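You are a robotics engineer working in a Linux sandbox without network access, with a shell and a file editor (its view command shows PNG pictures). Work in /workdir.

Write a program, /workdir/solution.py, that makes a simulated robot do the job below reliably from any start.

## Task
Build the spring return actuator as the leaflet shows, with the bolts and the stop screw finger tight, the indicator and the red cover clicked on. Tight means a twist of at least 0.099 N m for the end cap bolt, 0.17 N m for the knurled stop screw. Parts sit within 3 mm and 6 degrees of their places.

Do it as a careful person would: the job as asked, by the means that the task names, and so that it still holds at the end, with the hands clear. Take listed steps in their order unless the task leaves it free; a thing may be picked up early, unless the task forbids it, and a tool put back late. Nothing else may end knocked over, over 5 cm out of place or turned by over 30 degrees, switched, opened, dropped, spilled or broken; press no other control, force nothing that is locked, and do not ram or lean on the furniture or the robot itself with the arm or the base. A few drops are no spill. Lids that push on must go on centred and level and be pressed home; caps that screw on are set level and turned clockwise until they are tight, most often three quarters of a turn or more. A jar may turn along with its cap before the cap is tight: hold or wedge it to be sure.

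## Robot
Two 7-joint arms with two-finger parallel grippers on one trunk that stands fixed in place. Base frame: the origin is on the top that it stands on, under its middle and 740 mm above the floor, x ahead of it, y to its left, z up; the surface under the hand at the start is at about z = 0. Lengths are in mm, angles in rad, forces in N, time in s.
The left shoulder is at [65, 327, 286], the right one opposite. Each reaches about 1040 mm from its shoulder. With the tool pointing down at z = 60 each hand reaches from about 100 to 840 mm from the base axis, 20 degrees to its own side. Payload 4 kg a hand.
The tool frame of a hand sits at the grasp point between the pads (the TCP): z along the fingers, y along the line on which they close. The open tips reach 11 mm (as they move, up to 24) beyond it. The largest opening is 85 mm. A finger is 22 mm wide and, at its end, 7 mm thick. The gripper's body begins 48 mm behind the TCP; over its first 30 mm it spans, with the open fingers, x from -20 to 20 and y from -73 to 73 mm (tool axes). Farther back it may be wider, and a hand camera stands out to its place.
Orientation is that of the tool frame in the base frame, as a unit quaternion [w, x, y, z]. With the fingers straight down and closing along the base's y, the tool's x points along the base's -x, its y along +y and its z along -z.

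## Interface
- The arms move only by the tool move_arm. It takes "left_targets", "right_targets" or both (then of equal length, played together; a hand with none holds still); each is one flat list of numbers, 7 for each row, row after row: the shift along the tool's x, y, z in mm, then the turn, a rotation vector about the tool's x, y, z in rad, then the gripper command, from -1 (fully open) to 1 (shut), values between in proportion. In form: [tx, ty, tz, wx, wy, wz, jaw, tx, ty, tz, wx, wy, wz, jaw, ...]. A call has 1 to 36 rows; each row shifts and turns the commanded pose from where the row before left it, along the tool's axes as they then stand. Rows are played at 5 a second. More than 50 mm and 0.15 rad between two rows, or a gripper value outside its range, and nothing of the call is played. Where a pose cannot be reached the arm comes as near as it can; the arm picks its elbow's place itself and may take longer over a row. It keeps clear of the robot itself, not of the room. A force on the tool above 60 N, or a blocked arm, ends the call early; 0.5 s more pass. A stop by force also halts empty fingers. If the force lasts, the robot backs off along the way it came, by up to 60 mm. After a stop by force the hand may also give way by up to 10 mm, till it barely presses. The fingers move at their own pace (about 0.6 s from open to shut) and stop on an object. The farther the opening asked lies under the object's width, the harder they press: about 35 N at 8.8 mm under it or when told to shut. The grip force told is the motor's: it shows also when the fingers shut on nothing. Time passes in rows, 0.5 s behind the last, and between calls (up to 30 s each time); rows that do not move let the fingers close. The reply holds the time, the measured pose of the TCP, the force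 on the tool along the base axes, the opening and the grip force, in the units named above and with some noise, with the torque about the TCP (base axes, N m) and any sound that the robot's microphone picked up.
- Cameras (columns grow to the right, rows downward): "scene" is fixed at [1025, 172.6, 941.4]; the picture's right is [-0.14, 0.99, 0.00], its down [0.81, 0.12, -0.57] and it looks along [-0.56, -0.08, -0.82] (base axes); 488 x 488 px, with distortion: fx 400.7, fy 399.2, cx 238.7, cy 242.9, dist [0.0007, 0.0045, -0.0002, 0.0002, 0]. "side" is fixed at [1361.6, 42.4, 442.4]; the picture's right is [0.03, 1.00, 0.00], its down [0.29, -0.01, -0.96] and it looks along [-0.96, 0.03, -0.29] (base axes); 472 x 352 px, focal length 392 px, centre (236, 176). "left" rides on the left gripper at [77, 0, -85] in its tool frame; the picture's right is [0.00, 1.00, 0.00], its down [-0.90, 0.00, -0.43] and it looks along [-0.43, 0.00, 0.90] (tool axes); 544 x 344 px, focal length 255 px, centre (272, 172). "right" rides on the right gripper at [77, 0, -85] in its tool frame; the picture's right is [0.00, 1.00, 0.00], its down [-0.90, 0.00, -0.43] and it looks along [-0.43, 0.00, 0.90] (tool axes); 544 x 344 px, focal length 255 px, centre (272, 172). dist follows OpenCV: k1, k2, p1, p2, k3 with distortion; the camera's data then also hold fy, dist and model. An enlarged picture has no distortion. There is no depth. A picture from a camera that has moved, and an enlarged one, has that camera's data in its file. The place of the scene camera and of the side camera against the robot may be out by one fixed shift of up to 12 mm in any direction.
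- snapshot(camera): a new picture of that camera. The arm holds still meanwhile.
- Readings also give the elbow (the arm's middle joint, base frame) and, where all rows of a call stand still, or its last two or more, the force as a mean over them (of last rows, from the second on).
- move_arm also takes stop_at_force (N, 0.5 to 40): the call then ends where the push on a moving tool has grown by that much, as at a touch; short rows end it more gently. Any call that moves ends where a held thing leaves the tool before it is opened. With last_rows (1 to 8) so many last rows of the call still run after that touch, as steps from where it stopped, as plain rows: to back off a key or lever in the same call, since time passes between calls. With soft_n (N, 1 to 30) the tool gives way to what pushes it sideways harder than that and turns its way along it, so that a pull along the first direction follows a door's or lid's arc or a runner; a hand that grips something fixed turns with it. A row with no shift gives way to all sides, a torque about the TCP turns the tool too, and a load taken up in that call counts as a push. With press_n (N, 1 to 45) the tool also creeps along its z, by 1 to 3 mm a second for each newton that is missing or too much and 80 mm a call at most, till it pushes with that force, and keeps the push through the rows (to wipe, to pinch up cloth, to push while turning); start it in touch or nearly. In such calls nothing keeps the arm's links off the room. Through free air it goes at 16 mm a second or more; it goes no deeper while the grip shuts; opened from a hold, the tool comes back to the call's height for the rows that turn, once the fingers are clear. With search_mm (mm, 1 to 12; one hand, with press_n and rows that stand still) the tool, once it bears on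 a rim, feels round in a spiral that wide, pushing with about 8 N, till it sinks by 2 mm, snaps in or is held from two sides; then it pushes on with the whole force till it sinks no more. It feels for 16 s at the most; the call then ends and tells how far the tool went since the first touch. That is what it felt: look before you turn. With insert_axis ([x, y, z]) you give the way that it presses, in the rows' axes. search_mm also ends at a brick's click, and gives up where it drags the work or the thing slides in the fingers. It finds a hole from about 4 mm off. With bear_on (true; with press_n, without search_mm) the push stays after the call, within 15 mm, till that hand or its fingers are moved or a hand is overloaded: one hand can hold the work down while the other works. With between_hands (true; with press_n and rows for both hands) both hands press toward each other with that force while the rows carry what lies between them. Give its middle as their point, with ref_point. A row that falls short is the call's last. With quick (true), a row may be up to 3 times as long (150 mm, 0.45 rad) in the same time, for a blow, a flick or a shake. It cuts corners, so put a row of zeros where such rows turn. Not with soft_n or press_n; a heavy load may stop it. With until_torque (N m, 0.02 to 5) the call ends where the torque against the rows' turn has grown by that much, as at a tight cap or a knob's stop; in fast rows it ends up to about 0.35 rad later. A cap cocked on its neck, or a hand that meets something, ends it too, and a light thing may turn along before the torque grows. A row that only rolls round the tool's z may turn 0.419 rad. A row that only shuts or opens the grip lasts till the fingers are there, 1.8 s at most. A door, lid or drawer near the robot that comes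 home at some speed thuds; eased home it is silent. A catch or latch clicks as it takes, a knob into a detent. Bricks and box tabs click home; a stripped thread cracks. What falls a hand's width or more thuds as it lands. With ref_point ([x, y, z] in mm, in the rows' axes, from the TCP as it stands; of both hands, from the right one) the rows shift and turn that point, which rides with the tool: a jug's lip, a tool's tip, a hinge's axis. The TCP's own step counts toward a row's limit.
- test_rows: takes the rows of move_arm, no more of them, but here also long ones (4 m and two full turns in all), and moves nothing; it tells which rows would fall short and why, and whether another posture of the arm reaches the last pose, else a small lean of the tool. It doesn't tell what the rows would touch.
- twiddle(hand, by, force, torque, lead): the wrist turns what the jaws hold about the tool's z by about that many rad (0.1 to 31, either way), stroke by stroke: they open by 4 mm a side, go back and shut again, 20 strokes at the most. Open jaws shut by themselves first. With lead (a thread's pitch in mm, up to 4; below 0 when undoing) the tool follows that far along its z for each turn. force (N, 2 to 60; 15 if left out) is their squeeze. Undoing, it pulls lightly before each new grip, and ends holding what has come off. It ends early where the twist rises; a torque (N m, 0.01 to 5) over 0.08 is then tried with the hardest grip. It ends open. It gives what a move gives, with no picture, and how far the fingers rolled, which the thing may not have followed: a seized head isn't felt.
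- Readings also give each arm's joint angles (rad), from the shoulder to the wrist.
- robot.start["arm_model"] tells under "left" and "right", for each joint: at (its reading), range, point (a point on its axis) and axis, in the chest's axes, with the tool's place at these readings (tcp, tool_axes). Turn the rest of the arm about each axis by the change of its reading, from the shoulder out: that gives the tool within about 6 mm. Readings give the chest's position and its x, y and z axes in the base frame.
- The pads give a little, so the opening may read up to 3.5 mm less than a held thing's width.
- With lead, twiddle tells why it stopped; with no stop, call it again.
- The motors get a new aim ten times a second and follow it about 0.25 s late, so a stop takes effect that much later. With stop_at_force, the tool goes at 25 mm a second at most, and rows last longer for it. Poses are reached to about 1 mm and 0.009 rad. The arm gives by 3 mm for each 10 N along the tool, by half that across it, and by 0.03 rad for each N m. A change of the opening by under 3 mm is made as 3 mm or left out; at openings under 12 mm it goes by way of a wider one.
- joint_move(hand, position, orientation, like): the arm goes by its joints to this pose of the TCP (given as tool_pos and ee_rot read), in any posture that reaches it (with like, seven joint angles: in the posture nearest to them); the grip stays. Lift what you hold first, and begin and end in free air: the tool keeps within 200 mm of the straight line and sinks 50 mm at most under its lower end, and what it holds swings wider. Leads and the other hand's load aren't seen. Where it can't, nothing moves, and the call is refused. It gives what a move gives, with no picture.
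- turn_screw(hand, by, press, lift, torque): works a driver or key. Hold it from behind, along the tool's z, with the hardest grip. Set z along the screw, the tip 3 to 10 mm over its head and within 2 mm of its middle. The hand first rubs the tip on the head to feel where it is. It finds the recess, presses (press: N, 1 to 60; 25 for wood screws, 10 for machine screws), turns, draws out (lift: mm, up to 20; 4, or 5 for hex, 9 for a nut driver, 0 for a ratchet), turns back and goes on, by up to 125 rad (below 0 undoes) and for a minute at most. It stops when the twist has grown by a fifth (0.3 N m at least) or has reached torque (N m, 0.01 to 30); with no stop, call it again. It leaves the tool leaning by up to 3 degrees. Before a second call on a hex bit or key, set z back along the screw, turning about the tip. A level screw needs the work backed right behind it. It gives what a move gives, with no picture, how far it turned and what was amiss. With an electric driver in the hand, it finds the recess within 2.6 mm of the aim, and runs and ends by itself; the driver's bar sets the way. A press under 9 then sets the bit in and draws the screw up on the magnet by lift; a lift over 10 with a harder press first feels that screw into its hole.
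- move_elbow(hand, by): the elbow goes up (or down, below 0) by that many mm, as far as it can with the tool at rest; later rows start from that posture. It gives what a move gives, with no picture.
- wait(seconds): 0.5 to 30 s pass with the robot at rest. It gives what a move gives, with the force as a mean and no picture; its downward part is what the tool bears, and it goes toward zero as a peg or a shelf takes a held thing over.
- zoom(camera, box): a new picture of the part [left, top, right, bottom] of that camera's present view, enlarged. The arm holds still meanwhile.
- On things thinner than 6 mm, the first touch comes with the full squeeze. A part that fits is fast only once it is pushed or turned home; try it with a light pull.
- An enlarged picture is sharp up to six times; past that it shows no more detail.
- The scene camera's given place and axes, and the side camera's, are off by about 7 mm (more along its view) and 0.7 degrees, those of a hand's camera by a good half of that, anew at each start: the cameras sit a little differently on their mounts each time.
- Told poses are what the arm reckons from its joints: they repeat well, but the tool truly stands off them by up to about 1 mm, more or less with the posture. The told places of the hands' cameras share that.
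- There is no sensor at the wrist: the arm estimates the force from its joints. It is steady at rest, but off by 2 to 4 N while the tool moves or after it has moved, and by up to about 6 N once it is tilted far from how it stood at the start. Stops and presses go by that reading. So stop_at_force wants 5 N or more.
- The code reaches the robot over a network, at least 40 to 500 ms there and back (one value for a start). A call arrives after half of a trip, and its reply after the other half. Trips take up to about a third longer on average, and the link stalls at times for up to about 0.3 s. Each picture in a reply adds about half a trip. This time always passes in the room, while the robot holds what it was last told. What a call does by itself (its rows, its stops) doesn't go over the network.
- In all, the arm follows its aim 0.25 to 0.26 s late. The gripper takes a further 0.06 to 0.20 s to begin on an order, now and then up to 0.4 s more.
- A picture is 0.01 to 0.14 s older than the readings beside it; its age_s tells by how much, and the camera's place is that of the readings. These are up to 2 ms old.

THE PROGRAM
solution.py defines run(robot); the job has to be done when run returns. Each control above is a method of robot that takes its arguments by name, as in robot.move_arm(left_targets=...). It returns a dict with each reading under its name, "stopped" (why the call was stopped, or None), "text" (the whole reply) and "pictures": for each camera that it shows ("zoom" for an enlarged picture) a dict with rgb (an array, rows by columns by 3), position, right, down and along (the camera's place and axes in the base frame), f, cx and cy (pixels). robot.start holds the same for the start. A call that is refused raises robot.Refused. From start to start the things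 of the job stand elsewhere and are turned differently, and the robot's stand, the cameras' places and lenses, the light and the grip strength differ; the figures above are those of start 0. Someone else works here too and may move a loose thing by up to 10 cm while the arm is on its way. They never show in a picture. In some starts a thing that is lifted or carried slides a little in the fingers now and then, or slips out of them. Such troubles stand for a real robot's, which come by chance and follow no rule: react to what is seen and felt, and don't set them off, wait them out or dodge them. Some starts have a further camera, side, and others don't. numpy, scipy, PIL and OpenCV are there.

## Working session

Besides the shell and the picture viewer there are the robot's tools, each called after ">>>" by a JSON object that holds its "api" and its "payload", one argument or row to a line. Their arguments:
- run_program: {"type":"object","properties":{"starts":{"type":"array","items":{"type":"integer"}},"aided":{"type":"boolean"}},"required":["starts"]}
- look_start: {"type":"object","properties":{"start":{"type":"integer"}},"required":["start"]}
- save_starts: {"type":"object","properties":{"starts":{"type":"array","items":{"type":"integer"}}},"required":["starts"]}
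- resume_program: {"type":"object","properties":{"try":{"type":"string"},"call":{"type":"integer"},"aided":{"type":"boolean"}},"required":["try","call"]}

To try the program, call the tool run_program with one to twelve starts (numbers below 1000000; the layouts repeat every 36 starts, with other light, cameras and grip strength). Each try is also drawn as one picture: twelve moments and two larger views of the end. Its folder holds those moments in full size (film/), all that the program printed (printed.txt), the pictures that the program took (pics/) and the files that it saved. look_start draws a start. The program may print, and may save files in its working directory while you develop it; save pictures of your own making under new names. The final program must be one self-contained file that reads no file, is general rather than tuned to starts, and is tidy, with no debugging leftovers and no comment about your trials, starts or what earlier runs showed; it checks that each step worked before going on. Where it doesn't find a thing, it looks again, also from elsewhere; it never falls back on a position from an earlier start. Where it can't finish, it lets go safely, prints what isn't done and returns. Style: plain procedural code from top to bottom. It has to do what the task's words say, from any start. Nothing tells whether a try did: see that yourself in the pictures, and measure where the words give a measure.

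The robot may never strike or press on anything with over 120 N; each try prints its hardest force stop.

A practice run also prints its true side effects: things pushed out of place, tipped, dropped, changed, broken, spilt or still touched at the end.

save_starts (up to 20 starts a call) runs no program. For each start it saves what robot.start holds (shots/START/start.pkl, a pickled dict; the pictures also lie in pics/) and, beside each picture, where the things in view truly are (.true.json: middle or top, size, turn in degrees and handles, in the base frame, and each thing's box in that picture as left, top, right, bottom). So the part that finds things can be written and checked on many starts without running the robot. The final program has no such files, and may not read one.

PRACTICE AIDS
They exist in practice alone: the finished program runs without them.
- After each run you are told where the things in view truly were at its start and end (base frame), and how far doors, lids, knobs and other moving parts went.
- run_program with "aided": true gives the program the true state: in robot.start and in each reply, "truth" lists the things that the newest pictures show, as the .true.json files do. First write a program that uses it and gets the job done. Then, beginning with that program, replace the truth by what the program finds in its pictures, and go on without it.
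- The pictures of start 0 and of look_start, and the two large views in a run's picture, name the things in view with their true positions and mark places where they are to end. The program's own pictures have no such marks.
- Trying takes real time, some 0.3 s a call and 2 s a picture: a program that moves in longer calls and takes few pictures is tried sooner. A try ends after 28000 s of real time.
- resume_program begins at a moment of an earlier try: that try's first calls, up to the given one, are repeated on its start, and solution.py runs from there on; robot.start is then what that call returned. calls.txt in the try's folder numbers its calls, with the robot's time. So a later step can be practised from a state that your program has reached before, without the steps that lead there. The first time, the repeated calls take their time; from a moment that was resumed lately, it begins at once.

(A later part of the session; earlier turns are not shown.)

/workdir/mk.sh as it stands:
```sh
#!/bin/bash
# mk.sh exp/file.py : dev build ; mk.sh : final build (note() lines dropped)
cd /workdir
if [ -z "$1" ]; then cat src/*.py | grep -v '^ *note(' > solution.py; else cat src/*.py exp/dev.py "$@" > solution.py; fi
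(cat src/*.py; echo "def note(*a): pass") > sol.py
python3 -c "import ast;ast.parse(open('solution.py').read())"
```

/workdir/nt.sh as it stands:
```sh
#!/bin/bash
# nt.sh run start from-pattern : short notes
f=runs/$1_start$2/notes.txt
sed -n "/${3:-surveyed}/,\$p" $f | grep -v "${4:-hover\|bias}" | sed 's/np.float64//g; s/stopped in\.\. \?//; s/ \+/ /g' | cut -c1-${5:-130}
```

```bash
cd /workdir; cat src/60_grasp.py
```

```text
# ---------------------------------------------------------------- taking and putting down

# How each part is handled. It is gripped across a width that it has over a stretch of its axis, the fingers reaching
# down to one of its lows. It first meets the assembly at entry mm from its place and is let go short mm from it,
# after a push of so many newtons; stopping over rim mm before that, it stands on a rim. Its turn about its axis is
# right every key degrees; 0 stands for any.
Job = collections.namedtuple("Job", "width stretch lows entry short push rim key")
JOBS = {
    "pinion": Job(17.6, (18, 51), (22.5,), 94, 14, 0, 2.5, 0),
    "bush": Job(33.4, (0.5, 11), (1.9,), 40, 0, 30, 10, 0),
    "collar": Job(29.4, (-4, 4), (-3.1,), 18, 0, 30, 6, 0),
    "indicator": Job(37.4, (-8, 8), (-7,), 10, 0, 42, 6, 180),
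    "piston": Job(16, (0, 16), (2,), 71, 0, 25, 12, 360),
    "spring": Job(15.6, (-19, 19), (8, 2, -4), 32, 0, 0, 3.5, 0),
    "seal": Job(4.6, (-2.3, 2.3), (-2.8, -1.4), 32, 5.5, 0, 4, 0),
    "end cap": Job(29.6, (36, 52), (38.5,), 28, 0, 30, 7, 90),
    "bolt": Job(13, (0, 10), (-1.5, -4.5, -8), 50, 7.4, 0, 1, 0),
    "washer": Job(20.6, (-1.5, 1.5), (-2.8, -1.2, -0.6), 3, 3, 0, 3, 0),
    "stop screw": Job(21.6, (0, 12.6), (0, -5), 29, 9, 0, 2.5, 0),
    "cover": Job(27.8, (0, 17), (7, 3), 13, 0, 42, 8, 0),
}
TWO_WAY = ("collar", "spring", "washer", "seal")  # the same from both ends
SPINS = range(0, 360, 15)
SPUN = {spin: about(EZ, spin) for spin in SPINS}
STEEPEST_PICK, STEEPEST_DELIVERY = 56, 75  # degrees by which the hand may lean


def hold_pose(kind, tilt, past, low, flip, spin):
    """The tool's pose in a part's frame: tilted off the axis, its tips past it and its lowest corner at low.

    The seal is held by its wall, the hand tilted outwards.
    """
    R = about(EY, tilt) @ frame(-EZ, heading(flip))
    tip = vec(-past, 0, low + 11 * np.sin(np.radians(tilt)))
    if kind == "seal":
        R = about(EX, -tilt) @ frame(-EZ, heading(flip))
        tip = vec(0, FORMS[kind]["tube"][0] + low * np.tan(np.radians(tilt)), low)
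    return compose((np.zeros(3), about(EZ, spin)), (tip - R[:, 2] * tip_reach(JOBS[kind].width), R))


def hold_sorts(kind, anywhere):
    """The ways to grip a part, but for the spin about its axis, as (cost, way): by how well the pads bear on it."""
    job, sorts = JOBS[kind], []
    if kind == "seal":
        return [(2.0 * job.lows.index(low), (tilt, 0, low, flip))
                for tilt in (15, 8, 0) for low in job.lows for flip in (0, 180)]
    z, length = np.linspace(*job.stretch, 40), job.stretch[1] - job.stretch[0]
    lows = (*job.lows, job.stretch[0] - 6, job.stretch[0] - 14) if anywhere else job.lows
    for tilt, past, low in itertools.product((0, 10, 20, 30, 40, 50, 60, 70, 80, 90, 110, 130), (-2, 0, 2.5, 5, 8), lows):
        sine, cosine = np.sin(np.radians(tilt)), np.cos(np.radians(tilt))
        above = z - low - 11 * sine
        depth, aside = past * sine + above * cosine, past * cosine - above * sine
        bearing = np.mean(np.clip(depth / min(5, length / 2), 0, 1) * np.clip((11 - np.abs(aside)) / 2, 0, 1)) * length
        sorts.append((bearing, (past * cosine / 8) ** 2 + 0.3 * lows.index(low), (tilt, past, low)))
    ample = min(max(sort[0] for sort in sorts), 18 if kind == "pinion" else 9)
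    return [(cost + 8 * max(0, 1 - bearing / ample) ** 2, (*way, flip))
            for bearing, cost, way in sorts if bearing > 0.4 * ample for flip in (0, 180)]


def backed(pose, by):
    """A tool pose drawn back along its fingers."""
    return moved(pose, -by * pose[1][:, 2])


def crowding(poses, width, obstacles):
    """A cost for how little room the hand has at these poses."""
    gap = hand_gaps(poses, width, obstacles).min(0)
    things, posts = gap[:-len(POSTS)], gap[-len(POSTS):]
    if things.min() < 0.3 or posts.min() < 8:
        return np.inf
    return np.sum((np.maximum(0, 7 - things) / 5) ** 2) + np.sum((np.maximum(0, 35 - posts) / 12) ** 2)


def stance(poses):
    """A cost for the arm's posture at the first of these poses and for its lean there, and its joint angles."""
    found = postures(HAND, poses[0])
    if not found or not all(postures(HAND, pose) for pose in poses[1:]) or forearm_gap(HAND, [found[0][1]]) < 5:
        return np.inf, None
    return 0.5 * found[0][0] + (angle_between(poses[0][1][:, 2], -EZ) / 35) ** 2, found[0][1]


def best_delivery(thing, hold, goals, out):
    """The cheapest of the goals for a part in a given hold, as (cost, tool pose, joint angles)."""
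    best, tried = (np.inf, None, None), []
    for pose in (compose(goal, hold) for goal in goals):
        if angle_between(pose[1][:, 2], -EZ) < STEEPEST_DELIVERY:
            tried.append((*stance([pose, moved(pose, out(JOBS[thing["kind"]].entry + 20))]), pose))
    for cost, joints, pose in sorted(tried, key=lambda entry: entry[0]):
        if cost < best[0]:
            poses = [moved(pose, out(2)), backed(moved(pose, out(2)), 15), backed(pose, 45), moved(pose, out(25))]
            cost += crowding(poses, JOBS[thing["kind"]].width + 3, others(thing))
            best = min(best, (cost, pose, joints), key=lambda entry: entry[0])
    return best


def best_approach(thing, pose):
    """The cost of gripping a part at a tool pose, with the opening to come in with and the joint angles."""
    width, (cost, joints) = JOBS[thing["kind"]].width, stance([pose, backed(pose, 80), moved(pose, 50 * EZ)])
    if cost < np.inf:
        cost += crowding([pose, moved(pose, 15 * EZ), moved(pose, 50 * EZ)], width, others(thing)) / 2
    if cost == np.inf:
        return cost, None, None
    X = FORMS[thing["kind"]]["core"] @ thing["pose"][1].T + thing["pose"][0]
    eye = compose(backed(pose, 25), (CAMERA_PLACE, np.eye(3)))[0]
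    cost += 2 * np.any([hidden(*blocker, X, eye) for blocker in others(thing)], axis=0).mean()
    way = [backed(pose, by) for by in (0, 12, 30, 55, 80)]
    tight, spare = min((crowding(way, width + spare, others()) + (14 - spare) ** 2 / 60, spare) for spare in (14, 8, 4))
    return cost + tight, width + spare, joints


def plan_grasp(thing, goals, out, deliveries, anywhere=False):
    """The best grip for taking a part to one of the goals, which it nears from the side that out(mm) leads to.

    Gives the part's pose, the tool's pose in its frame, the opening to come in with and the goal; or None.
    Deliveries is a store of what has been worked out for these goals before.
    """
    kind, job, (place, R) = thing["kind"], JOBS[thing["kind"]], thing["pose"]
    ends = [R, R @ about(EX, 180)] if kind in TWO_WAY else [R]
    if not KINDS[kind][2]:
        ends = [frame(end[:, 2], EZ if abs(end[2, 2]) < 0.99 else S["body"]["pose"][1][:, 0]) for end in ends]
    options, goal_lean = [], angle_between(goals[0][1][:, 2], EZ)
    for (cost, way), end, spin in itertools.product(hold_sorts(kind, anywhere), ends, SPINS):
        ahead, aside, upward = end[2] @ SPUN[spin]
        lean = np.degrees(np.arccos(np.clip(np.sin(np.radians(way[0])) * ahead + np.cos(np.radians(way[0])) * upward, -1, 1)))
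        if lean < STEEPEST_PICK and abs(goal_lean - way[0]) < STEEPEST_DELIVERY:
            cost += (aside / 0.3) ** 2 + ((wrap(spin - 30, 60) / 12) ** 2 if kind == "bolt" else 0)
            options.append((cost + (lean / 35) ** 2, ((goal_lean - way[0]) / 35) ** 2, cost, way, end, spin))
    best, patience = (np.inf, None), 120
    for so_far, to_come, cost, way, end, spin in sorted(options, key=lambda option: option[0] + option[1]):
        if so_far + to_come > min(best[0] - 0.3, 12) or patience <= 0:
            break
        key = (*way, spin % job.key if job.key else 0)
        if key not in deliveries:
            deliveries[key] = best_delivery(thing, hold_pose(kind, *key), goals, out)
        delivery, there, far_joints = deliveries[key]
        if so_far + delivery < best[0] - 0.3:
            hold = hold_pose(kind, *way, spin)
            approach, width, joints = best_approach(thing, compose((place, end), hold))
            patience -= best[0] < 4
            if approach < np.inf:
                cost += approach + delivery + 0.2 * np.abs(joints - far_joints).max()
                grasp = {"pose": (place, end), "hold": hold, "opening": width, "goal": compose(there, inverse(hold))}
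                best = min(best, (cost, dict(grasp, cost=cost, way=(*way, spin))), key=lambda entry: entry[0])
    return best[1]


def centred(kind, hold):
    """A part's pose in the tool frame once the closing fingers have drawn it to their middle."""
    place, R = inverse(hold)
    if kind == "seal":
        wall = place + R @ (FORMS[kind]["tube"][0] * unit(hold[0] * (1, 1, 0)))
        return place - wall[1] * EY, R
    gripped = np.mean(JOBS[kind].stretch) * EZ
    level = frame(R[:, 2] * (1, 0, 1), R[:, 0])
    return (place + R @ gripped) * (1, 0, 1) - level @ gripped, level


def holding():
    """Whether the fingers stand as wide as the part that they should hold."""
    return S["held"] is not None and -3.8 < opening(HAND) - JOBS[S["held"]["kind"]].width < 3


def held_pose():
    return compose(tool(HAND), S["held"]["in_hand"])


def seen_in_hand(slides):
    """The held part's pose in the tool frame as the camera shows it, with a score; it may have slid down by so much."""
    thing, (place, R) = S["held"], tool(HAND)
    kind, pose = thing["kind"], compose(held_pose(), thing["bias"])
    pic, blockers = look(middle_of(kind, pose), FORMS[kind]["radius"] + 12), blockers_near(pose)
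    down, across, _ = frame(R[:, 1], -EZ).T
    free = freedom([3 * down, 0.5 * across], [4 * R[:, 1]] + [3 * pose[1][:, 2]] * bool(JOBS[kind].key))
    pads = place + R[:, 2] * (tip_reach(opening(HAND)) - 6)
    found = [fit(FORMS[kind], moved(pose, slide * down), [pic], free, 2.0, blockers, pads) for slide in slides]
    pose, share = max(found, key=lambda entry: entry[1])
    return compose(inverse(tool(HAND)), pose), share


def check_hold():
    """Makes sure that the part is still held, and allows for it if it has slid in the fingers."""
    thing = S["held"]
    if not holding():
        raise Trouble(f"the {thing['kind']} is no longer in the fingers")
    seen, share = seen_in_hand((0, 3, 6, 9))
    seen = compose(seen, inverse(thing["bias"]))
    shift, R = compose(inverse(thing["in_hand"]), seen)
    note("slide", thing["kind"], shift, np.degrees(rotvec(R)), round(share, 2), round(thing["share"], 2))
    if share > 0.6 * thing["share"] and (np.linalg.norm(shift) > 1.3 or np.degrees(np.linalg.norm(rotvec(R))) > 2.5):
        thing["in_hand"] = seen


def still_there(thing, pics):
    """Sets a part's place by the pictures taken on the way down to it; raises where they don't show it there."""
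    kind, blockers = thing["kind"], blockers_near(thing["pose"], thing)
    pics = [pic for pic in pics if in_sight(kind, thing["pose"], pic, blockers)[0].mean() > 0.3]
    if pics:
        _, pose = refit(thing, thing["pose"], pics, freedom([2 * EX, 2 * EY], [2 * EZ]), 2.0)
        score = refit(thing, pose, pics[-1:], freedom([0.3 * EX, 0.3 * EY]), 1.0)[0]
        note("hover", kind, pose[0] - thing["pose"][0], round(score, 2), round(thing["score"], 2))
        if score < 0.45 * thing["score"] or np.linalg.norm(middle_of(kind, pose) - middle_of(kind, thing["pose"])) > 4:
            raise Trouble(f"the {kind} is not where it was")
        thing["pose"] = pose


def come_down(thing, hold, width):
    """Brings the open fingers round a part, looking at it on the way."""
    set_jaws(HAND, width)
    travel(HAND, backed(compose(thing["pose"], hold), 80))
    pics = []
    for back in (80, 25):
        if back < 80:
            checked(line(HAND, backed(compose(thing["pose"], hold), back), step=20))
        pics.append(look(middle_of(thing["kind"], thing["pose"]), FORMS[thing["kind"]]["radius"] + 10))
        still_there(thing, pics)
    pose = compose(thing["pose"], hold)
    line(HAND, backed(pose, 18), pose, step=5, stop_at_force=10)
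    if np.linalg.norm(tool(HAND)[0] - pose[0]) > 3:
        raise Trouble(f"the fingers met something on their way to the {thing['kind']}")


def take(thing, grasp):
    """Grips a part and lifts it."""
    thing["pose"] = grasp["pose"]
    come_down(thing, grasp["hold"], grasp["opening"])
    set_jaws(HAND, 0)
    thing["in_hand"] = centred(thing["kind"], compose(inverse(thing["pose"]), tool(HAND)))
    thing["bias"], S["held"] = (np.zeros(3), np.eye(3)), thing
    if not holding():
        S["held"] = None
        set_jaws(HAND, grasp["opening"])
        raise Trouble(f"the fingers did not close on the {thing['kind']}")
    forget(thing)
    seen, thing["share"] = seen_in_hand((0,))
    thing["bias"] = compose(inverse(thing["in_hand"]), seen)
    note("bias", thing["kind"], thing["bias"][0], np.degrees(rotvec(thing["bias"][1])), opening(HAND))
    checked(line(HAND, moved(S["aim"][HAND], 20 * EZ), moved(S["aim"][HAND], 50 * EZ), step=15))


def let_go():
    """Opens the fingers, draws them back, and counts the part among the things that stand about."""
    thing = S["held"]
    thing["pose"], S["held"] = held_pose(), None
    S["things"].append(thing)
    set_jaws(HAND, JOBS[thing["kind"]].width + 6)
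    line(HAND, backed(S["aim"][HAND], 20), backed(S["aim"][HAND], 45), step=15)


def put_down(pose):
    """Lowers the held part on to the bench, or a holder, at a pose and lets go of it."""
    there = compose(pose, inverse(S["held"]["in_hand"]))
    travel(HAND, moved(there, 45 * EZ))
    checked(line(HAND, moved(there, 15 * EZ)))
    line(HAND, moved(there, -3 * EZ), step=3, stop_at_force=6)
    let_go()


def free_spots(thing):
    """Places on the bench among the holders where there is most room for a part."""
    anchors = [other["pose"][0] for other in S["things"] if other["kind"] == "foot" or KINDS[other["kind"]][1] == "dark"]
    spots = np.array([a + (b - a) * share for a, b in itertools.combinations(anchors, 2)
                      for share in np.arange(0.2, 0.85, 0.1)]) * (1, 1, 0) + S["bench"] * EZ
    room = np.min([distance(form, pose, spots + 3 * EZ) - 0.3 * (form["size"] > 100) * 100
                   for form, pose in others(thing) + POSTS], axis=0)
    chosen = []
    for spot in spots[np.argsort(-room)]:
        if all(np.linalg.norm(spot - other) > 60 for other in chosen):
            chosen.append(spot)
    return chosen[:3]


def set_up(thing, goals, out):
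    """Puts a part that can't be gripped for its goals down elsewhere: so that it can be, or else on its side."""
    kind, was, deliveries = thing["kind"], thing["pose"], {}

    def handy(pose):
        thing["pose"] = pose
        grasp, thing["pose"] = plan_grasp(thing, goals, out, deliveries), was
        return grasp is not None and grasp["cost"] < 10

    for (up, wanted), spot in itertools.product(((KINDS[kind][3][0][0], handy), (EX, None)), free_spots(thing)):
        place, R = resting_poses(kind, up, 0)[0]
        upright = abs(up[2]) > 0.99
        rests = [(spot * (1, 1, 0) + place, about(EZ, yaw) @ R) for yaw in range(0, 360, 30)]
        if wanted:
            rests = rests * wanted(rests[0]) if upright and not KINDS[kind][2] else list(filter(wanted, rests))
        spins = (0,) if upright or KINDS[kind][2] == 360 else range(0, 360, KINDS[kind][2] or 90)
        rests = [(place, R @ about(EZ, spin)) for place, R in rests for spin in spins]
        grasp = rests and plan_grasp(thing, rests, lambda by: by * EZ, {}, anywhere=True)
        if grasp:
            note("set up", kind, grasp["way"], grasp["goal"], grasp["cost"])
            take(thing, grasp)
            return put_down(grasp["goal"])
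    raise Trouble(f"the {kind} can't be gripped where it lies")
```

```bash
cd /workdir; cat src/70_steps.py
```

```text
# ---------------------------------------------------------------- the assembly

SIDEWAYS = frame(-EY, EX)
HOMES = {"pinion": ((0, -15, SHAFT_HEIGHT), SIDEWAYS), "bush": ((0, -47.5, SHAFT_HEIGHT), SIDEWAYS),
         "collar": ((0, -62.3, SHAFT_HEIGHT), SIDEWAYS), "indicator": ((0, -74, SHAFT_HEIGHT), SIDEWAYS),
         "piston": ((0, 0, 150), np.eye(3)), "seal": ((0, 0, 152.3), np.eye(3)), "end cap": ((0, 0, 154), np.eye(3)),
         "washer": ((0, 0, 205.7), np.eye(3)), "stop screw": ((0, 0, 207.2), np.eye(3)),
         "cover": ((0, 0, 207.5), np.eye(3))}
THREADS = {"bolt": (1.25, 0.18), "stop screw": (1.5, 0.3)}  # pitch (mm), and the twist they are taken to (N m)
CLICKING = ("indicator", "cover")
# Where the finger tips can push a part that has stopped short: on the end at this z, with this opening.
PUSHED = {"pinion": (61, 0), "bush": (11, 21), "collar": (4, 21), "indicator": (8, 0), "piston": (16, 0),
          "seal": (2.3, 78), "end cap": (52, 18), "cover": (17, 0)}


def along(home, by):
    return moved(home, by * home[1][:, 2])


def way_out(pose, home):
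    """How far a part at this pose still stands out of its place."""
    return (pose[0] - home[0]) @ home[1][:, 2]


def press(axis, newtons, **options):
    rows = [[0] * 6] * 8
    return play(HAND, rows, press_n=newtons, insert_axis=(S["aim"][HAND][1].T @ -axis).tolist(), **options)


def insert(home):
    """Brings the held part into its place, as far as the fingers can follow, and lets go."""
    thing, axis = S["held"], home[1][:, 2]
    job = JOBS[thing["kind"]]

    def carrying(out):
        return compose(along(home, out), inverse(thing["in_hand"]))

    def left():
        return way_out(held_pose(), home) - job.short

    for attempt in range(3):
        travel(HAND, carrying(job.entry + 20))
        check_hold()
        checked(line(HAND, carrying(job.entry + 7)))
        line(HAND, carrying(job.short - (0 if thing["kind"] in ("pinion", "seal") else 3)), step=4, stop_at_force=9)
        note("guarded", thing["kind"], round(left(), 1), S["now"]["stopped"])
        if holding() and job.push and left() < job.rim:
            press(axis, job.push)
            note("pressed", round(left(), 1), S["heard"], S["now"]["stopped"])
        if holding() and left() > (2.5 if job.push else job.rim):
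            press(axis, max(job.push, 10), search_mm=3 + attempt)
            note("searched", round(left(), 1), S["heard"], S["now"]["stopped"])
        if not holding():
            raise Trouble(f"the {thing['kind']} left the fingers")
        if left() < max(2.5, 0 if job.push else job.rim):
            return let_go()
        line(HAND, moved(S["aim"][HAND], axis * (job.entry + 15 - left() - job.short)), step=10)
    raise Trouble(f"the {thing['kind']} did not go in")


def measure(thing, home):
    """Looks at a part in the assembly; gives its pose in the frame of its place, or None if it isn't in line with it."""
    kind, (*across, axis) = thing["kind"], home[1].T
    pics, expected = two_pictures(thing), way_out(thing["pose"], home)
    spins = range(0, 60, 10) if kind == "bolt" else range(-12, 13, 3) if JOBS[kind].key else (0,)
    poses = [along(spun(home, spin, axis), out) for out in np.arange(-2, JOBS[kind].entry + 4, 1.5) for spin in spins
             if abs(out - expected) < 14]
    free = freedom([2 * axis, *across], [*across, 3 * axis][:2 + bool(KINDS[kind][2])])
    rough = scan(FORMS[kind], poses or [home], pics, across, 2.4, blockers_near(home, thing))
    score, pose = max((refit(thing, pose, pics, free, 1.5) for _, pose in rough[:5]), key=lambda entry: entry[0])
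    off = compose(inverse(home), pose)
    note("measured", kind, off[0], np.degrees(rotvec(off[1])), round(score, 2))
    if score < 0.3 or np.hypot(*off[0][:2]) > 3 or angle_between(off[1][:, 2], EZ) > 10:
        return None
    thing["pose"], thing["score"] = pose, score
    return off


def push_home(thing, home):
    """Pushes on the end of a part with the finger tips."""
    kind, axis = thing["kind"], home[1][:, 2]
    end, width = PUSHED[kind]
    out, options = way_out(thing["pose"], home), []
    for tilt, flip, spin in itertools.product((0, 70), (0, 180), SPINS):
        R = home[1] @ about(EZ, spin) @ about(EY, tilt) @ frame(-EZ, heading(flip))
        edge = 11 * np.sign(R[:, 0] @ axis) * R[:, 0] * (tilt > 0)
        pose = along(home, end)[0] + edge - R[:, 2] * tip_reach(width), R
        if angle_between(R[:, 2], -EZ) < 25:
            options.append((stance([pose])[0] + crowding([moved(pose, 3 * axis)], width, others(thing)), pose))
    cost, pose = min(options, key=lambda option: option[0])
    set_jaws(HAND, width)
    travel(HAND, moved(pose, (out + 15) * axis))
    line(HAND, moved(pose, -3 * axis), step=4, stop_at_force=12)
    note("pushed", (tool(HAND)[0] - pose[0]) @ axis, cost)
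    press(axis, 45 if kind in CLICKING else 25)
    note("pushed on", (tool(HAND)[0] - pose[0]) @ axis, S["heard"], force(HAND))
    thing["pose"] = along(home, max(0, (tool(HAND)[0] - pose[0]) @ axis))
    line(HAND, moved(S["aim"][HAND], 20 * axis), step=10)


def upright_hold(thing, low, spins, wrist=0.0):
    """The handiest grip from straight above on a part in the assembly, the wrist's roll being near a given one."""
    def awkwardness(hold):
        pose = compose(thing["pose"], hold)
        return (min((cost + abs(joints[6] - wrist) for cost, joints in postures(HAND, pose)), default=np.inf)
                + crowding([pose], JOBS[thing["kind"]].width + 12, others(thing)))

    thing["pose"] = thing["pose"][0], frame(EZ, thing["pose"][1][:, 0])
    return min((hold_pose(thing["kind"], 0, 0, low, 0, spin) for spin in spins), key=awkwardness)


def turn_home(thing, degrees):
    """Turns the end cap by its boss."""
    come_down(thing, upright_hold(thing, 38.5, SPINS), JOBS["end cap"].width + 12)
    set_jaws(HAND, 0)
    line(HAND, spun(S["aim"][HAND], degrees), spun(S["aim"][HAND], degrees))
    thing["pose"] = spun(thing["pose"], degrees)
    set_jaws(HAND, JOBS["end cap"].width + 12)
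    line(HAND, backed(S["aim"][HAND], 45), step=15)


def seat(thing, home):
    """Checks that a part that was let go is in its place, and sets it right if need be; False if it isn't there."""
    kind = thing["kind"]
    allowed = 1.8 if kind in PUSHED else JOBS[kind].short + 2.5 if kind in THREADS else 3.5
    for tries_left in range(4, -1, -1):
        off = measure(thing, home)
        if off is None:
            return False
        out, askew = off[0][2], azimuth(off[1][:, 0]) * (kind == "end cap")
        unheard = kind in CLICKING and not S["heard"] and tries_left > 2
        if kind in PUSHED and tries_left and (out > allowed or unheard):
            push_home(thing, home)
        elif tries_left and abs(askew) > 0.8:
            turn_home(thing, -askew)
        else:
            return out < max(allowed, 2.5)
    return False


def next_loose(kind):
    """The loose part of a kind to take next: awkward ones first, while there is most room for the hand."""
    loose = [thing for thing in known(kind) if not thing["fitted"]]
    if not loose:
        return search(kind)
    return min(loose, key=lambda thing: abs(thing["pose"][1][2, 2]) * 1000
               + min(distance(*post, thing["pose"][0]) for post in POSTS))


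def make_safe():
    """After a step has gone wrong: draws the hand back and puts down what it still holds."""
    thing = S["held"]
    if holding():
        set_jaws(HAND, 0)
    if holding():
        put_down(thing["pose"])
    elif thing:
        thing["pose"], S["held"] = (held_pose()[0] * (1, 1, 0) + (S["bench"] + 15) * EZ, held_pose()[1]), None
    line(HAND, backed(S["aim"][HAND], 30), step=15)


def assemble(kind, home):
    """Takes a part of a kind and fits it at a place; gives the part."""
    step = JOBS[kind].key or 15
    goals = [along(spun(home, spin, home[1][:, 2]), JOBS[kind].short) for spin in range(0, 360, step)]
    thing = None

    def out(by):
        return by * home[1][:, 2]

    for _ in range(8):
        try:
            thing = inspect(thing or next_loose(kind))
            grasp = plan_grasp(thing, goals, out, {})
            note("grasp", kind, grasp and (grasp["way"], round(grasp["cost"], 1), grasp["opening"]))
            if grasp is None:
                set_up(thing, goals, out)
                continue
            place = along(grasp["goal"], -JOBS[kind].short)
            take(thing, grasp)
            S["heard"] = ""
            insert(place)
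            if seat(thing, place):
                thing["fitted"], thing["home"] = True, place
                return thing
        except Missing:
            raise
        except (Trouble, S["robot"].Refused) as trouble:
            print(f"Trying again: {trouble}.")
            make_safe()
    raise Trouble(f"the {kind} could not be fitted")


def tighten(thing):
    """Turns a bolt or screw that stands in its hole until it is down and tight."""
    kind, home = thing["kind"], thing["home"]
    pitch, torque = THREADS[kind]
    for _ in range(3):
        hold = upright_hold(thing, 2.5, range(30, 390, 60), -1.25)
        come_down(thing, hold, JOBS[kind].width + 12)
        set_jaws(HAND, 0)
        line(HAND, moved(S["aim"][HAND], -3 * EZ), step=3, stop_at_force=6)
        lowest, tight = compose(home, hold)[0][2] - 2, False
        for _ in range(12):
            reply = call("twiddle", hand=HAND, by=31, force=15, torque=torque, lead=pitch)
            note("twiddled", tool(HAND)[0][2] - lowest - 2, reply["text"].splitlines()[-3:])
            tight = "torque" in (reply["stopped"] or "")
            if reply["stopped"] or tool(HAND)[0][2] < lowest:
                break
        S["aim"][HAND], S["jaw"][HAND] = tool(HAND), 1 - 2 * opening(HAND) / 85
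        thing["pose"] = along(home, max(0, tool(HAND)[0][2] - lowest - 2))
        line(HAND, backed(S["aim"][HAND], 45), step=15)
        off = measure(thing, home)
        if tight and off is not None and off[0][2] < 1.5:
            return
    raise Trouble(f"the {kind} did not come tight")


def build(done):
    """The leaflet's steps in their order; each is added to the list when it is done."""
    survey()
    for kind in ("pinion", "bush", "collar", "indicator", "piston"):
        piston = assemble(kind, in_body(*HOMES[kind]))
        done.append(kind)
    pockets = in_body((0, 0, 163))[0], frame(EZ, piston["pose"][1][:, 0])
    for k in (0, 2, 4, 1, 3, 5):
        assemble("spring", compose(pockets, (POCKETS[k], np.eye(3))))
    done.append("springs")
    assemble("seal", (in_body(*HOMES["seal"])[0], pockets[1]))
    done.append("seal")
    cap = assemble("end cap", in_body(*HOMES["end cap"]))
    done.append("end cap")
    holes = in_body((0, 0, 190))[0], frame(EZ, cap["pose"][1][:, 0])
    bolts = [assemble("bolt", compose(holes, (BOLT_PLACES[k], np.eye(3)))) for k in (0, 2, 1, 3)]
    for bolt in bolts:
        tighten(bolt)
    done.append("bolts")
    assemble("washer", in_body(*HOMES["washer"]))
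    done.append("washer")
    tighten(assemble("stop screw", in_body(*HOMES["stop screw"])))
    done.append("stop screw")
    assemble("cover", in_body(*HOMES["cover"]))
    done.append("cover")


STEPS = ("pinion", "bush", "collar", "indicator", "piston", "springs", "seal", "end cap", "bolts", "washer",
         "stop screw", "cover")


def run(robot):
    begin(robot)
    done = []
    try:
        build(done)
    except (Trouble, robot.Refused) as trouble:
        print(f"Stopped: {trouble}.")
    try:
        if S["held"]:
            make_safe()
        travel(HAND, REST[HAND])
    except (Trouble, robot.Refused) as trouble:
        print(f"The hand could not be parked: {trouble}.")
    left = [step for step in STEPS if step not in done]
    print("Not done: " + ", ".join(left) + "." if left else "The actuator is built.")
```

```bash
cd /workdir; for s in 0 3 6 9 12 13; do tail -n 2 runs/016_start$s/notes.txt | cut -c1-150; ls -l --time-style=full-iso runs/016_start$s/notes.txt | awk '{print $7}'; done; ./mk.sh /dev/null; df -h /workdir | tail -1; du -sh runs
```

```text
Not done: seal, end cap, bolts, washer, stop screw, cover.
real 768 cpu 164
22:56:13.493854060
Not done: bolts, washer, stop screw, cover.
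real 1860 cpu 183
23:14:40.644952685
Not done: springs, seal, end cap, bolts, washer, stop screw, cover.
real 843 cpu 179
22:57:30.069788721
Not done: stop screw, cover.
real 1522 cpu 293
23:08:47.732994613
Not done: seal, end cap, bolts, washer, stop screw, cover.
real 795 cpu 185
22:56:55.949253106
Not done: seal, end cap, bolts, washer, stop screw, cover.
real 859 cpu 192
22:57:44.368677698
/dev/vda        252G  2.5G   79G   4% /
874M	runs
```

>>> {"api": "run_program", "payload": {
  "starts": [0,3,6,9,12,13,8,17],
  "aided": true
}}

```text
start 0: the program ran to its end; ended at 484 s after 298 calls; force stops 0; side effects: none; picture: runs/017_start0/film.png
truly, at the start (base frame, mm): actuator pinion middle [573.0, 219.0, 19.0], turned 45.0 degrees; pinion bush middle [610.0, 264.0, 23.0], turned 45.0 degrees; thrust collar middle [651.0, 297.0, 21.0], turned 45.0 degrees; actuator piston middle [334.0, 34.0, 51.0], turned 74.0 degrees; return spring middle [358.0, -152.0, 19.0], turned 172.0 degrees; return spring middle [182.0, 138.0, 19.0], turned 29.0 degrees; return spring middle [211.0, 93.0, 19.0], turned 28.0 degrees; return spring middle [381.0, -96.0, 19.0], turned 130.0 degrees; return spring middle [442.0, 43.0, 19.0], turned 138.0 degrees; return spring middle [274.0, -160.0, 19.0], turned -136.0 degrees; end cap seal middle [138.0, 4.0, 17.0], turned 45.0 degrees; actuator end cap middle [497.0, 115.0, 26.0], turned -38.0 degrees; sealing washer middle [518.0, 331.0, 16.0], turned 45.0 degrees; indicator cap middle [689.0, 335.0, 25.0], turned 45.0 degrees; end cap bolt middle [430.0, 345.0, 34.0], turned 45.0 degrees; end cap bolt middle [462.0, 378.0, 34.0], turned 45.0 degrees
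truly, at the end (base frame, mm): actuator pinion middle [375.0, 191.0, 100.0], turned 45.0 degrees; pinion bush middle [397.0, 168.0, 100.0], turned 44.0 degrees; thrust collar middle [408.0, 157.0, 99.0], turned 44.0 degrees; actuator piston middle [365.0, 202.0, 125.0], turned 45.0 degrees; return spring middle [358.0, -152.0, 19.0], turned 172.0 degrees; return spring middle [383.0, 219.0, 163.0], turned 92.0 degrees; return spring middle [211.0, 93.0, 19.0], turned 28.0 degrees; return spring middle [381.0, -96.0, 19.0], turned 130.0 degrees; return spring middle [442.0, 43.0, 19.0], turned 138.0 degrees; return spring middle [274.0, -160.0, 19.0], turned -136.0 degrees; end cap seal middle [138.0, 4.0, 17.0], turned 45.0 degrees; actuator end cap middle [497.0, 115.0, 26.0], turned -38.0 degrees; sealing washer middle [518.0, 331.0, 16.0], turned 45.0 degrees; indicator cap middle [417.0, 149.0, 100.0], turned 45.0 degrees; end cap bolt middle [430.0, 345.0, 34.0], turned 45.0 degrees; end cap bolt middle [462.0, 378.0, 34.0], turned 45.0 degrees
Not done: springs, seal, end cap, bolts, washer, stop screw, cover.

start 3: the program ran to its end; ended at 2374 s after 875 calls; force stops 0; side effects: none; picture: runs/017_start3/film.png
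truly, at the start (base frame, mm): actuator pinion middle [608.0, 184.0, 19.0], turned 45.0 degrees; pinion bush middle [645.0, 229.0, 23.0], turned 45.0 degrees; thrust collar middle [686.0, 262.0, 21.0], turned 45.0 degrees; actuator piston middle [230.0, 283.0, 18.0], turned 63.0 degrees; return spring middle [402.0, 62.0, 19.0], turned 71.0 degrees; return spring middle [281.0, -25.0, 19.0], turned 113.0 degrees; return spring middle [495.0, 69.0, 19.0], turned 17.0 degrees; return spring middle [336.0, -178.0, 19.0], turned -110.0 degrees; return spring middle [579.0, 75.0, 19.0], turned -8.0 degrees; return spring middle [368.0, -31.0, 25.0], turned -86.0 degrees; end cap seal middle [173.0, -32.0, 17.0], turned 45.0 degrees; actuator end cap middle [313.0, 51.0, 26.0], turned 45.0 degrees; sealing washer middle [553.0, 296.0, 16.0], turned 45.0 degrees; indicator cap middle [724.0, 300.0, 25.0], turned 45.0 degrees; end cap bolt middle [465.0, 310.0, 34.0], turned 45.0 degrees; end cap bolt middle [498.0, 342.0, 34.0], turned 45.0 degrees
truly, at the end (base frame, mm): actuator pinion middle [410.0, 156.0, 100.0], turned 45.0 degrees; pinion bush middle [433.0, 133.0, 100.0], turned 45.0 degrees; thrust collar middle [443.0, 122.0, 99.0], turned 45.0 degrees; actuator piston middle [400.0, 166.0, 125.0], turned 45.0 degrees; return spring middle [394.0, 190.0, 163.0], turned 55.0 degrees; return spring middle [417.0, 184.0, 163.0], turned 84.0 degrees; return spring middle [382.0, 148.0, 163.0], turned 47.0 degrees; return spring middle [376.0, 172.0, 163.0], turned -32.0 degrees; return spring middle [424.0, 159.0, 163.0], turned -8.0 degrees; return spring middle [407.0, 142.0, 163.0], turned -71.0 degrees; end cap seal middle [399.0, 166.0, 152.0], turned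 -136.0 degrees; actuator end cap middle [400.0, 166.0, 180.0], turned 45.0 degrees; sealing washer middle [399.0, 166.0, 205.0], turned 60.0 degrees; indicator cap middle [452.0, 114.0, 100.0], turned 45.0 degrees; end cap bolt middle [399.0, 217.0, 170.0], turned 80.0 degrees; end cap bolt middle [399.0, 115.0, 170.0], turned 73.0 degrees
Not done: cover.

start 6: the program ran to its end; ended at 2514 s after 958 calls; force stops 1, the hardest at 62 N; side effects: none; picture: runs/017_start6/film.png
truly, at the start (base frame, mm): actuator pinion middle [573.0, 149.0, 19.0], turned 45.0 degrees; pinion bush middle [609.0, 194.0, 23.0], turned 45.0 degrees; thrust collar middle [650.0, 227.0, 21.0], turned 45.0 degrees; actuator piston middle [170.0, 143.0, 18.0], turned 85.0 degrees; return spring middle [37.0, -143.0, 19.0], turned -113.0 degrees; return spring middle [74.0, -125.0, 19.0], turned -116.0 degrees; return spring middle [403.0, -155.0, 19.0], turned 118.0 degrees; return spring middle [69.0, -243.0, 19.0], turned 31.0 degrees; return spring middle [228.0, 81.0, 19.0], turned 66.0 degrees; return spring middle [233.0, -6.0, 19.0], turned 68.0 degrees; end cap seal middle [138.0, -67.0, 17.0], turned 45.0 degrees; actuator end cap middle [452.0, -21.0, 26.0], turned -177.0 degrees; sealing washer middle [517.0, 260.0, 16.0], turned 45.0 degrees; indicator cap middle [689.0, 265.0, 25.0], turned 45.0 degrees; end cap bolt middle [430.0, 275.0, 34.0], turned 45.0 degrees; end cap bolt middle [462.0, 307.0, 34.0], turned 45.0 degrees
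truly, at the end (base frame, mm): actuator pinion middle [375.0, 120.0, 100.0], turned 45.0 degrees; pinion bush middle [398.0, 97.0, 100.0], turned -135.0 degrees; thrust collar middle [409.0, 86.0, 99.0], turned 45.0 degrees; return spring middle [371.0, 106.0, 163.0], turned -23.0 degrees; return spring middle [340.0, 137.0, 163.0], turned -41.0 degrees; return spring middle [388.0, 124.0, 163.0], turned 163.0 degrees; return spring middle [382.0, 148.0, 163.0], turned -76.0 degrees; return spring middle [358.0, 155.0, 163.0], turned 175.0 degrees; end cap seal middle [365.0, 131.0, 152.0], turned 166.0 degrees; actuator end cap middle [364.0, 131.0, 180.0], turned -135.0 degrees; sealing washer middle [364.0, 131.0, 205.0], turned 76.0 degrees; indicator cap middle [418.0, 78.0, 99.0], turned 45.0 degrees; end cap bolt middle [415.0, 131.0, 170.0], turned -21.0 degrees; end cap bolt middle [313.0, 131.0, 170.0], turned -22.0 degrees; end cap bolt middle [364.0, 80.0, 170.0], turned 67.0 degrees; end cap bolt middle [364.0, 182.0, 170.0], turned -18.0 degrees
The actuator is built.

start 9: the program ran to its end; ended at 487 s after 313 calls; force stops 0; side effects: none; picture: runs/017_start9/film.png
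truly, at the start (base frame, mm): actuator pinion middle [573.0, 219.0, 19.0], turned 45.0 degrees; pinion bush middle [609.0, 265.0, 23.0], turned 45.0 degrees; thrust collar middle [650.0, 297.0, 21.0], turned 45.0 degrees; actuator piston middle [499.0, 138.0, 18.0], turned -171.0 degrees; return spring middle [411.0, 62.0, 19.0], turned 123.0 degrees; return spring middle [363.0, 70.0, 8.0], turned 44.0 degrees; return spring middle [299.0, -134.0, 19.0], turned 30.0 degrees; return spring middle [554.0, 55.0, 19.0], turned 66.0 degrees; return spring middle [42.0, -130.0, 19.0], turned 59.0 degrees; return spring middle [137.0, 159.0, 19.0], turned 122.0 degrees; end cap seal middle [138.0, 4.0, 17.0], turned 45.0 degrees; actuator end cap middle [217.0, 98.0, 26.0], turned 42.0 degrees; sealing washer middle [517.0, 331.0, 16.0], turned 45.0 degrees; indicator cap middle [689.0, 335.0, 25.0], turned 45.0 degrees; end cap bolt middle [430.0, 345.0, 34.0], turned 45.0 degrees; end cap bolt middle [462.0, 378.0, 34.0], turned 45.0 degrees
truly, at the end (base frame, mm): actuator pinion middle [375.0, 191.0, 100.0], turned 45.0 degrees; pinion bush middle [400.0, 166.0, 100.0], turned 45.0 degrees; thrust collar middle [650.0, 297.0, 21.0], turned 45.0 degrees; actuator piston middle [499.0, 138.0, 18.0], turned -171.0 degrees; return spring middle [411.0, 62.0, 19.0], turned 123.0 degrees; return spring middle [363.0, 70.0, 8.0], turned 44.0 degrees; return spring middle [299.0, -134.0, 19.0], turned 30.0 degrees; return spring middle [554.0, 55.0, 19.0], turned 66.0 degrees; return spring middle [42.0, -130.0, 19.0], turned 59.0 degrees; return spring middle [137.0, 159.0, 19.0], turned 122.0 degrees; end cap seal middle [138.0, 4.0, 17.0], turned 45.0 degrees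; actuator end cap middle [217.0, 98.0, 26.0], turned 42.0 degrees; sealing washer middle [517.0, 331.0, 16.0], turned 45.0 degrees; indicator cap middle [689.0, 335.0, 25.0], turned 45.0 degrees; end cap bolt middle [430.0, 345.0, 34.0], turned 45.0 degrees; end cap bolt middle [462.0, 378.0, 34.0], turned 45.0 degrees
Not done: bush, collar, indicator, piston, springs, seal, end cap, bolts, washer, stop screw, cover.

start 12: the program ran to its end; ended at 479 s after 298 calls; force stops 0; side effects: none; picture: runs/017_start12/film.png
truly, at the start (base frame, mm): actuator pinion middle [573.0, 219.0, 19.0], turned 45.0 degrees; pinion bush middle [610.0, 264.0, 23.0], turned 45.0 degrees; thrust collar middle [651.0, 297.0, 21.0], turned 45.0 degrees; actuator piston middle [348.0, -62.0, 29.0], turned -22.0 degrees; return spring middle [69.0, -84.0, 19.0], turned 134.0 degrees; return spring middle [326.0, -151.0, 19.0], turned 78.0 degrees; return spring middle [152.0, 118.0, 19.0], turned 135.0 degrees; return spring middle [286.0, 70.0, 19.0], turned 70.0 degrees; return spring middle [222.0, -11.0, 19.0], turned -23.0 degrees; return spring middle [327.0, 276.0, 19.0], turned -83.0 degrees; end cap seal middle [138.0, 4.0, 17.0], turned 45.0 degrees; actuator end cap middle [409.0, 77.0, 26.0], turned -58.0 degrees; sealing washer middle [518.0, 331.0, 16.0], turned 45.0 degrees; indicator cap middle [689.0, 335.0, 25.0], turned 45.0 degrees; end cap bolt middle [430.0, 345.0, 34.0], turned 45.0 degrees; end cap bolt middle [462.0, 378.0, 34.0], turned 45.0 degrees
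truly, at the end (base frame, mm): actuator pinion middle [375.0, 191.0, 100.0], turned 45.0 degrees; pinion bush middle [398.0, 169.0, 100.0], turned 45.0 degrees; thrust collar middle [408.0, 158.0, 99.0], turned 45.0 degrees; actuator piston middle [365.0, 201.0, 125.0], turned 45.0 degrees; return spring middle [382.0, 219.0, 163.0], turned -179.0 degrees; return spring middle [326.0, -151.0, 19.0], turned 78.0 degrees; return spring middle [152.0, 118.0, 19.0], turned 135.0 degrees; return spring middle [286.0, 70.0, 19.0], turned 70.0 degrees; return spring middle [222.0, -11.0, 19.0], turned -23.0 degrees; return spring middle [327.0, 276.0, 19.0], turned -83.0 degrees; end cap seal middle [138.0, 4.0, 17.0], turned 45.0 degrees; actuator end cap middle [409.0, 77.0, 26.0], turned -58.0 degrees; sealing washer middle [518.0, 331.0, 16.0], turned 45.0 degrees; indicator cap middle [417.0, 149.0, 100.0], turned 45.0 degrees; end cap bolt middle [430.0, 345.0, 34.0], turned 45.0 degrees; end cap bolt middle [462.0, 378.0, 34.0], turned 45.0 degrees
Not done: springs, seal, end cap, bolts, washer, stop screw, cover.

start 13: the program ran to its end; ended at 401 s after 212 calls; force stops 7, the hardest at 89 N; side effects: none; picture: runs/017_start13/film.png
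truly, at the start (base frame, mm): actuator pinion middle [573.0, 149.0, 19.0], turned 45.0 degrees; pinion bush middle [609.0, 194.0, 23.0], turned 45.0 degrees; thrust collar middle [650.0, 227.0, 21.0], turned 45.0 degrees; actuator piston middle [277.0, -42.0, 46.0], turned 168.0 degrees; return spring middle [428.0, -56.0, 19.0], turned 40.0 degrees; return spring middle [510.0, 32.0, 19.0], turned -129.0 degrees; return spring middle [439.0, -8.0, 19.0], turned -119.0 degrees; return spring middle [165.0, -235.0, 19.0], turned -132.0 degrees; return spring middle [385.0, -155.0, 19.0], turned -157.0 degrees; return spring middle [139.0, -212.0, 19.0], turned -133.0 degrees; end cap seal middle [138.0, -67.0, 17.0], turned 45.0 degrees; actuator end cap middle [199.0, 206.0, 26.0], turned -28.0 degrees; sealing washer middle [517.0, 260.0, 16.0], turned 45.0 degrees; indicator cap middle [689.0, 265.0, 25.0], turned 45.0 degrees; end cap bolt middle [430.0, 275.0, 34.0], turned 45.0 degrees; end cap bolt middle [462.0, 307.0, 34.0], turned 45.0 degrees
truly, at the end (base frame, mm): actuator pinion middle [375.0, 120.0, 99.0], turned 45.0 degrees; pinion bush middle [398.0, 97.0, 100.0], turned 45.0 degrees; thrust collar middle [409.0, 87.0, 99.0], turned 45.0 degrees; actuator piston middle [277.0, -42.0, 46.0], turned 168.0 degrees; return spring middle [428.0, -56.0, 19.0], turned 40.0 degrees; return spring middle [510.0, 32.0, 19.0], turned -129.0 degrees; return spring middle [439.0, -8.0, 19.0], turned -119.0 degrees; return spring middle [165.0, -235.0, 19.0], turned -132.0 degrees; return spring middle [385.0, -155.0, 19.0], turned -157.0 degrees; return spring middle [139.0, -212.0, 19.0], turned -133.0 degrees; end cap seal middle [138.0, -67.0,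 17.0], turned 45.0 degrees; actuator end cap middle [199.0, 206.0, 26.0], turned -28.0 degrees; sealing washer middle [517.0, 260.0, 16.0], turned 45.0 degrees; indicator cap middle [417.0, 78.0, 99.0], turned 45.0 degrees; end cap bolt middle [430.0, 275.0, 34.0], turned 45.0 degrees; end cap bolt middle [462.0, 307.0, 34.0], turned 45.0 degrees
Not done: indicator, piston, springs, seal, end cap, bolts, washer, stop screw, cover.

start 8: the program ran to its end; ended at 2155 s after 757 calls; force stops 0; side effects: none; picture: runs/017_start8/film.png
truly, at the start (base frame, mm): actuator pinion middle [573.0, 219.0, 19.0], turned 45.0 degrees; pinion bush middle [609.0, 265.0, 23.0], turned 45.0 degrees; thrust collar middle [650.0, 297.0, 21.0], turned 45.0 degrees; actuator piston middle [34.0, -159.0, 18.0], turned -20.0 degrees; return spring middle [336.0, -124.0, 19.0], turned -148.0 degrees; return spring middle [322.0, 1.0, 25.0], turned -107.0 degrees; return spring middle [207.0, 116.0, 19.0], turned -10.0 degrees; return spring middle [98.0, 101.0, 19.0], turned 84.0 degrees; return spring middle [395.0, 88.0, 19.0], turned -25.0 degrees; return spring middle [255.0, 73.0, 19.0], turned 84.0 degrees; end cap seal middle [138.0, 4.0, 17.0], turned 45.0 degrees; actuator end cap middle [501.0, 58.0, 26.0], turned -158.0 degrees; sealing washer middle [517.0, 331.0, 16.0], turned 45.0 degrees; indicator cap middle [689.0, 335.0, 25.0], turned 45.0 degrees; end cap bolt middle [430.0, 345.0, 34.0], turned 45.0 degrees; end cap bolt middle [462.0, 378.0, 34.0], turned 45.0 degrees
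truly, at the end (base frame, mm): actuator pinion middle [375.0, 191.0, 100.0], turned 45.0 degrees; pinion bush middle [397.0, 168.0, 100.0], turned 45.0 degrees; thrust collar middle [408.0, 158.0, 99.0], turned 44.0 degrees; actuator piston middle [365.0, 202.0, 125.0], turned 44.0 degrees; return spring middle [347.0, 184.0, 163.0], turned -89.0 degrees; return spring middle [359.0, 226.0, 163.0], turned 39.0 degrees; return spring middle [388.0, 195.0, 163.0], turned -26.0 degrees; return spring middle [371.0, 177.0, 163.0], turned 143.0 degrees; end cap seal middle [365.0, 202.0, 152.0], turned -137.0 degrees; actuator end cap middle [364.0, 202.0, 180.0], turned -135.0 degrees; sealing washer middle [364.0, 202.0, 205.0], turned 64.0 degrees; indicator cap middle [417.0, 149.0, 100.0], turned 45.0 degrees; end cap bolt middle [364.0, 151.0, 170.0], turned 70.0 degrees; end cap bolt middle [364.0, 253.0, 170.0], turned 34.0 degrees; end cap bolt middle [415.0, 202.0, 170.0], turned 23.0 degrees; end cap bolt middle [313.0, 202.0, 170.0], turned 70.0 degrees
The actuator is built.

start 17: the program ran to its end; ended at 2386 s after 902 calls; force stops 0; side effects: none; picture: runs/017_start17/film.png
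truly, at the start (base frame, mm): actuator pinion middle [573.0, 149.0, 19.0], turned 45.0 degrees; pinion bush middle [609.0, 194.0, 23.0], turned 45.0 degrees; thrust collar middle [650.0, 227.0, 21.0], turned 45.0 degrees; actuator piston middle [270.0, 216.0, 18.0], turned 164.0 degrees; return spring middle [136.0, 144.0, 19.0], turned -160.0 degrees; return spring middle [293.0, -280.0, 19.0], turned 10.0 degrees; return spring middle [215.0, 81.0, 19.0], turned 36.0 degrees; return spring middle [407.0, -55.0, 8.0], turned 133.0 degrees; return spring middle [249.0, 12.0, 19.0], turned -171.0 degrees; return spring middle [351.0, -177.0, 19.0], turned -51.0 degrees; end cap seal middle [138.0, -67.0, 17.0], turned 45.0 degrees; actuator end cap middle [481.0, 72.0, 26.0], turned 38.0 degrees; sealing washer middle [517.0, 260.0, 16.0], turned 45.0 degrees; indicator cap middle [689.0, 265.0, 25.0], turned 45.0 degrees; end cap bolt middle [430.0, 275.0, 34.0], turned 45.0 degrees; end cap bolt middle [462.0, 307.0, 34.0], turned 45.0 degrees
truly, at the end (base frame, mm): actuator pinion middle [375.0, 120.0, 100.0], turned 45.0 degrees; pinion bush middle [398.0, 98.0, 100.0], turned 45.0 degrees; thrust collar middle [408.0, 87.0, 99.0], turned 45.0 degrees; actuator piston middle [365.0, 131.0, 125.0], turned 43.0 degrees; return spring middle [360.0, 155.0, 163.0], turned 125.0 degrees; return spring middle [383.0, 147.0, 163.0], turned -25.0 degrees; return spring middle [346.0, 114.0, 163.0], turned -115.0 degrees; return spring middle [388.0, 124.0, 163.0], turned -10.0 degrees; end cap seal middle [364.0, 131.0, 152.0], turned 132.0 degrees; actuator end cap middle [365.0, 131.0, 180.0], turned 45.0 degrees; sealing washer middle [365.0, 131.0, 205.0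], turned 62.0 degrees; indicator cap middle [417.0, 79.0, 100.0], turned 45.0 degrees; end cap bolt middle [313.0, 131.0, 170.0], turned -11.0 degrees; end cap bolt middle [415.0, 131.0, 170.0], turned 17.0 degrees; end cap bolt middle [364.0, 80.0, 170.0], turned -63.0 degrees; end cap bolt middle [364.0, 182.0, 170.0], turned 70.0 degrees
Not done: cover.
```

```bash
cd /workdir; for s in 0 12; do echo == $s; ./nt.sh 017 $s "grasp piston" | head -40; done
```

```text
== 0
[175 t=303] grasp piston ((0, 0, 2, 180, 90), (1.3), 30)
[187 t=327] slide piston [-0. 0.66 0.27] [-0.02 0. -0.61] 0.80 0.79
[189 t=333] guarded piston -0.20 the force on the tool changed
[190 t=335] pressed -2.30 None
[198 t=347] measured piston [ 0.05 -0.39 -0.94] [ -0.23 0.12 -12. ] 0.88
[203 t=355] inspected spring B[-173.89 83.93 18.02] T0.0 z@-124 x@-45.5 0.96 0.97
[203 t=355] grasp spring ((10, -2, 2, 0, 255), (1.3), 29.6)
[217 t=375] slide spring [-0.01 -0.03 -0.45] [ 0.04 -0.01 0. ] 0.82 0.84
[219 t=379] guarded spring 4.60 the force on the tool changed
[220 t=385] searched -1.30 it sank and bears again, or is
[227 t=394] measured spring [ 3.08 0.53 -0.26] [ 0.08 0.04 -0. ] 0.66
[231 t=399] not there spring B[ 25.32 -0.79 161.48] T0.5 z@-18 x@63.0 0.90
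Stopped: no spring was found.
Not done: springs, seal, end cap, bolts, washer, stop screw, cover.
real 636 cpu 113
== 12
[172 t=296] grasp piston ((20, 2.5, 2, 180, 90), (4.3), 30)
[184 t=317] slide piston [ 0. -0.04 0.44] [-0.65 0. -0.23] 0.74 0.73
[186 t=323] guarded piston 8.70 the force on the tool changed
[187 t=325] pressed -1.00 None
[195 t=336] measured piston [ 0.15 -0.37 -0.65] [-0.23 0.05 -9. ] 0.87
[202 t=349] inspected spring B[-410.83 5.82 18.28] T0.0 z@-144 x@-45.4 0.93 0.94
[202 t=349] grasp spring ((0, -2, 8, 0, 240), (3.4), 29.6)
[217 t=372] slide spring [-0.04 -0.06 -0.56] [-0.23 0.14 -0. ] 0.88 0.85
[219 t=376] guarded spring 5.10 the force on the tool changed
[220 t=383] searched -2.10 it sank and bears again, or is
[227 t=393] measured spring [ 2.38 2.07 -0.86] [-0. -0.04 -0. ] 0.92
[231 t=397] not there spring B[ 24.37 -0.58 161.99] T0.1 z@-85 x@50.8 0.91
Stopped: no spring was found.
Not done: springs, seal, end cap, bolts, washer, stop screw, cover.
real 623 cpu 101
```

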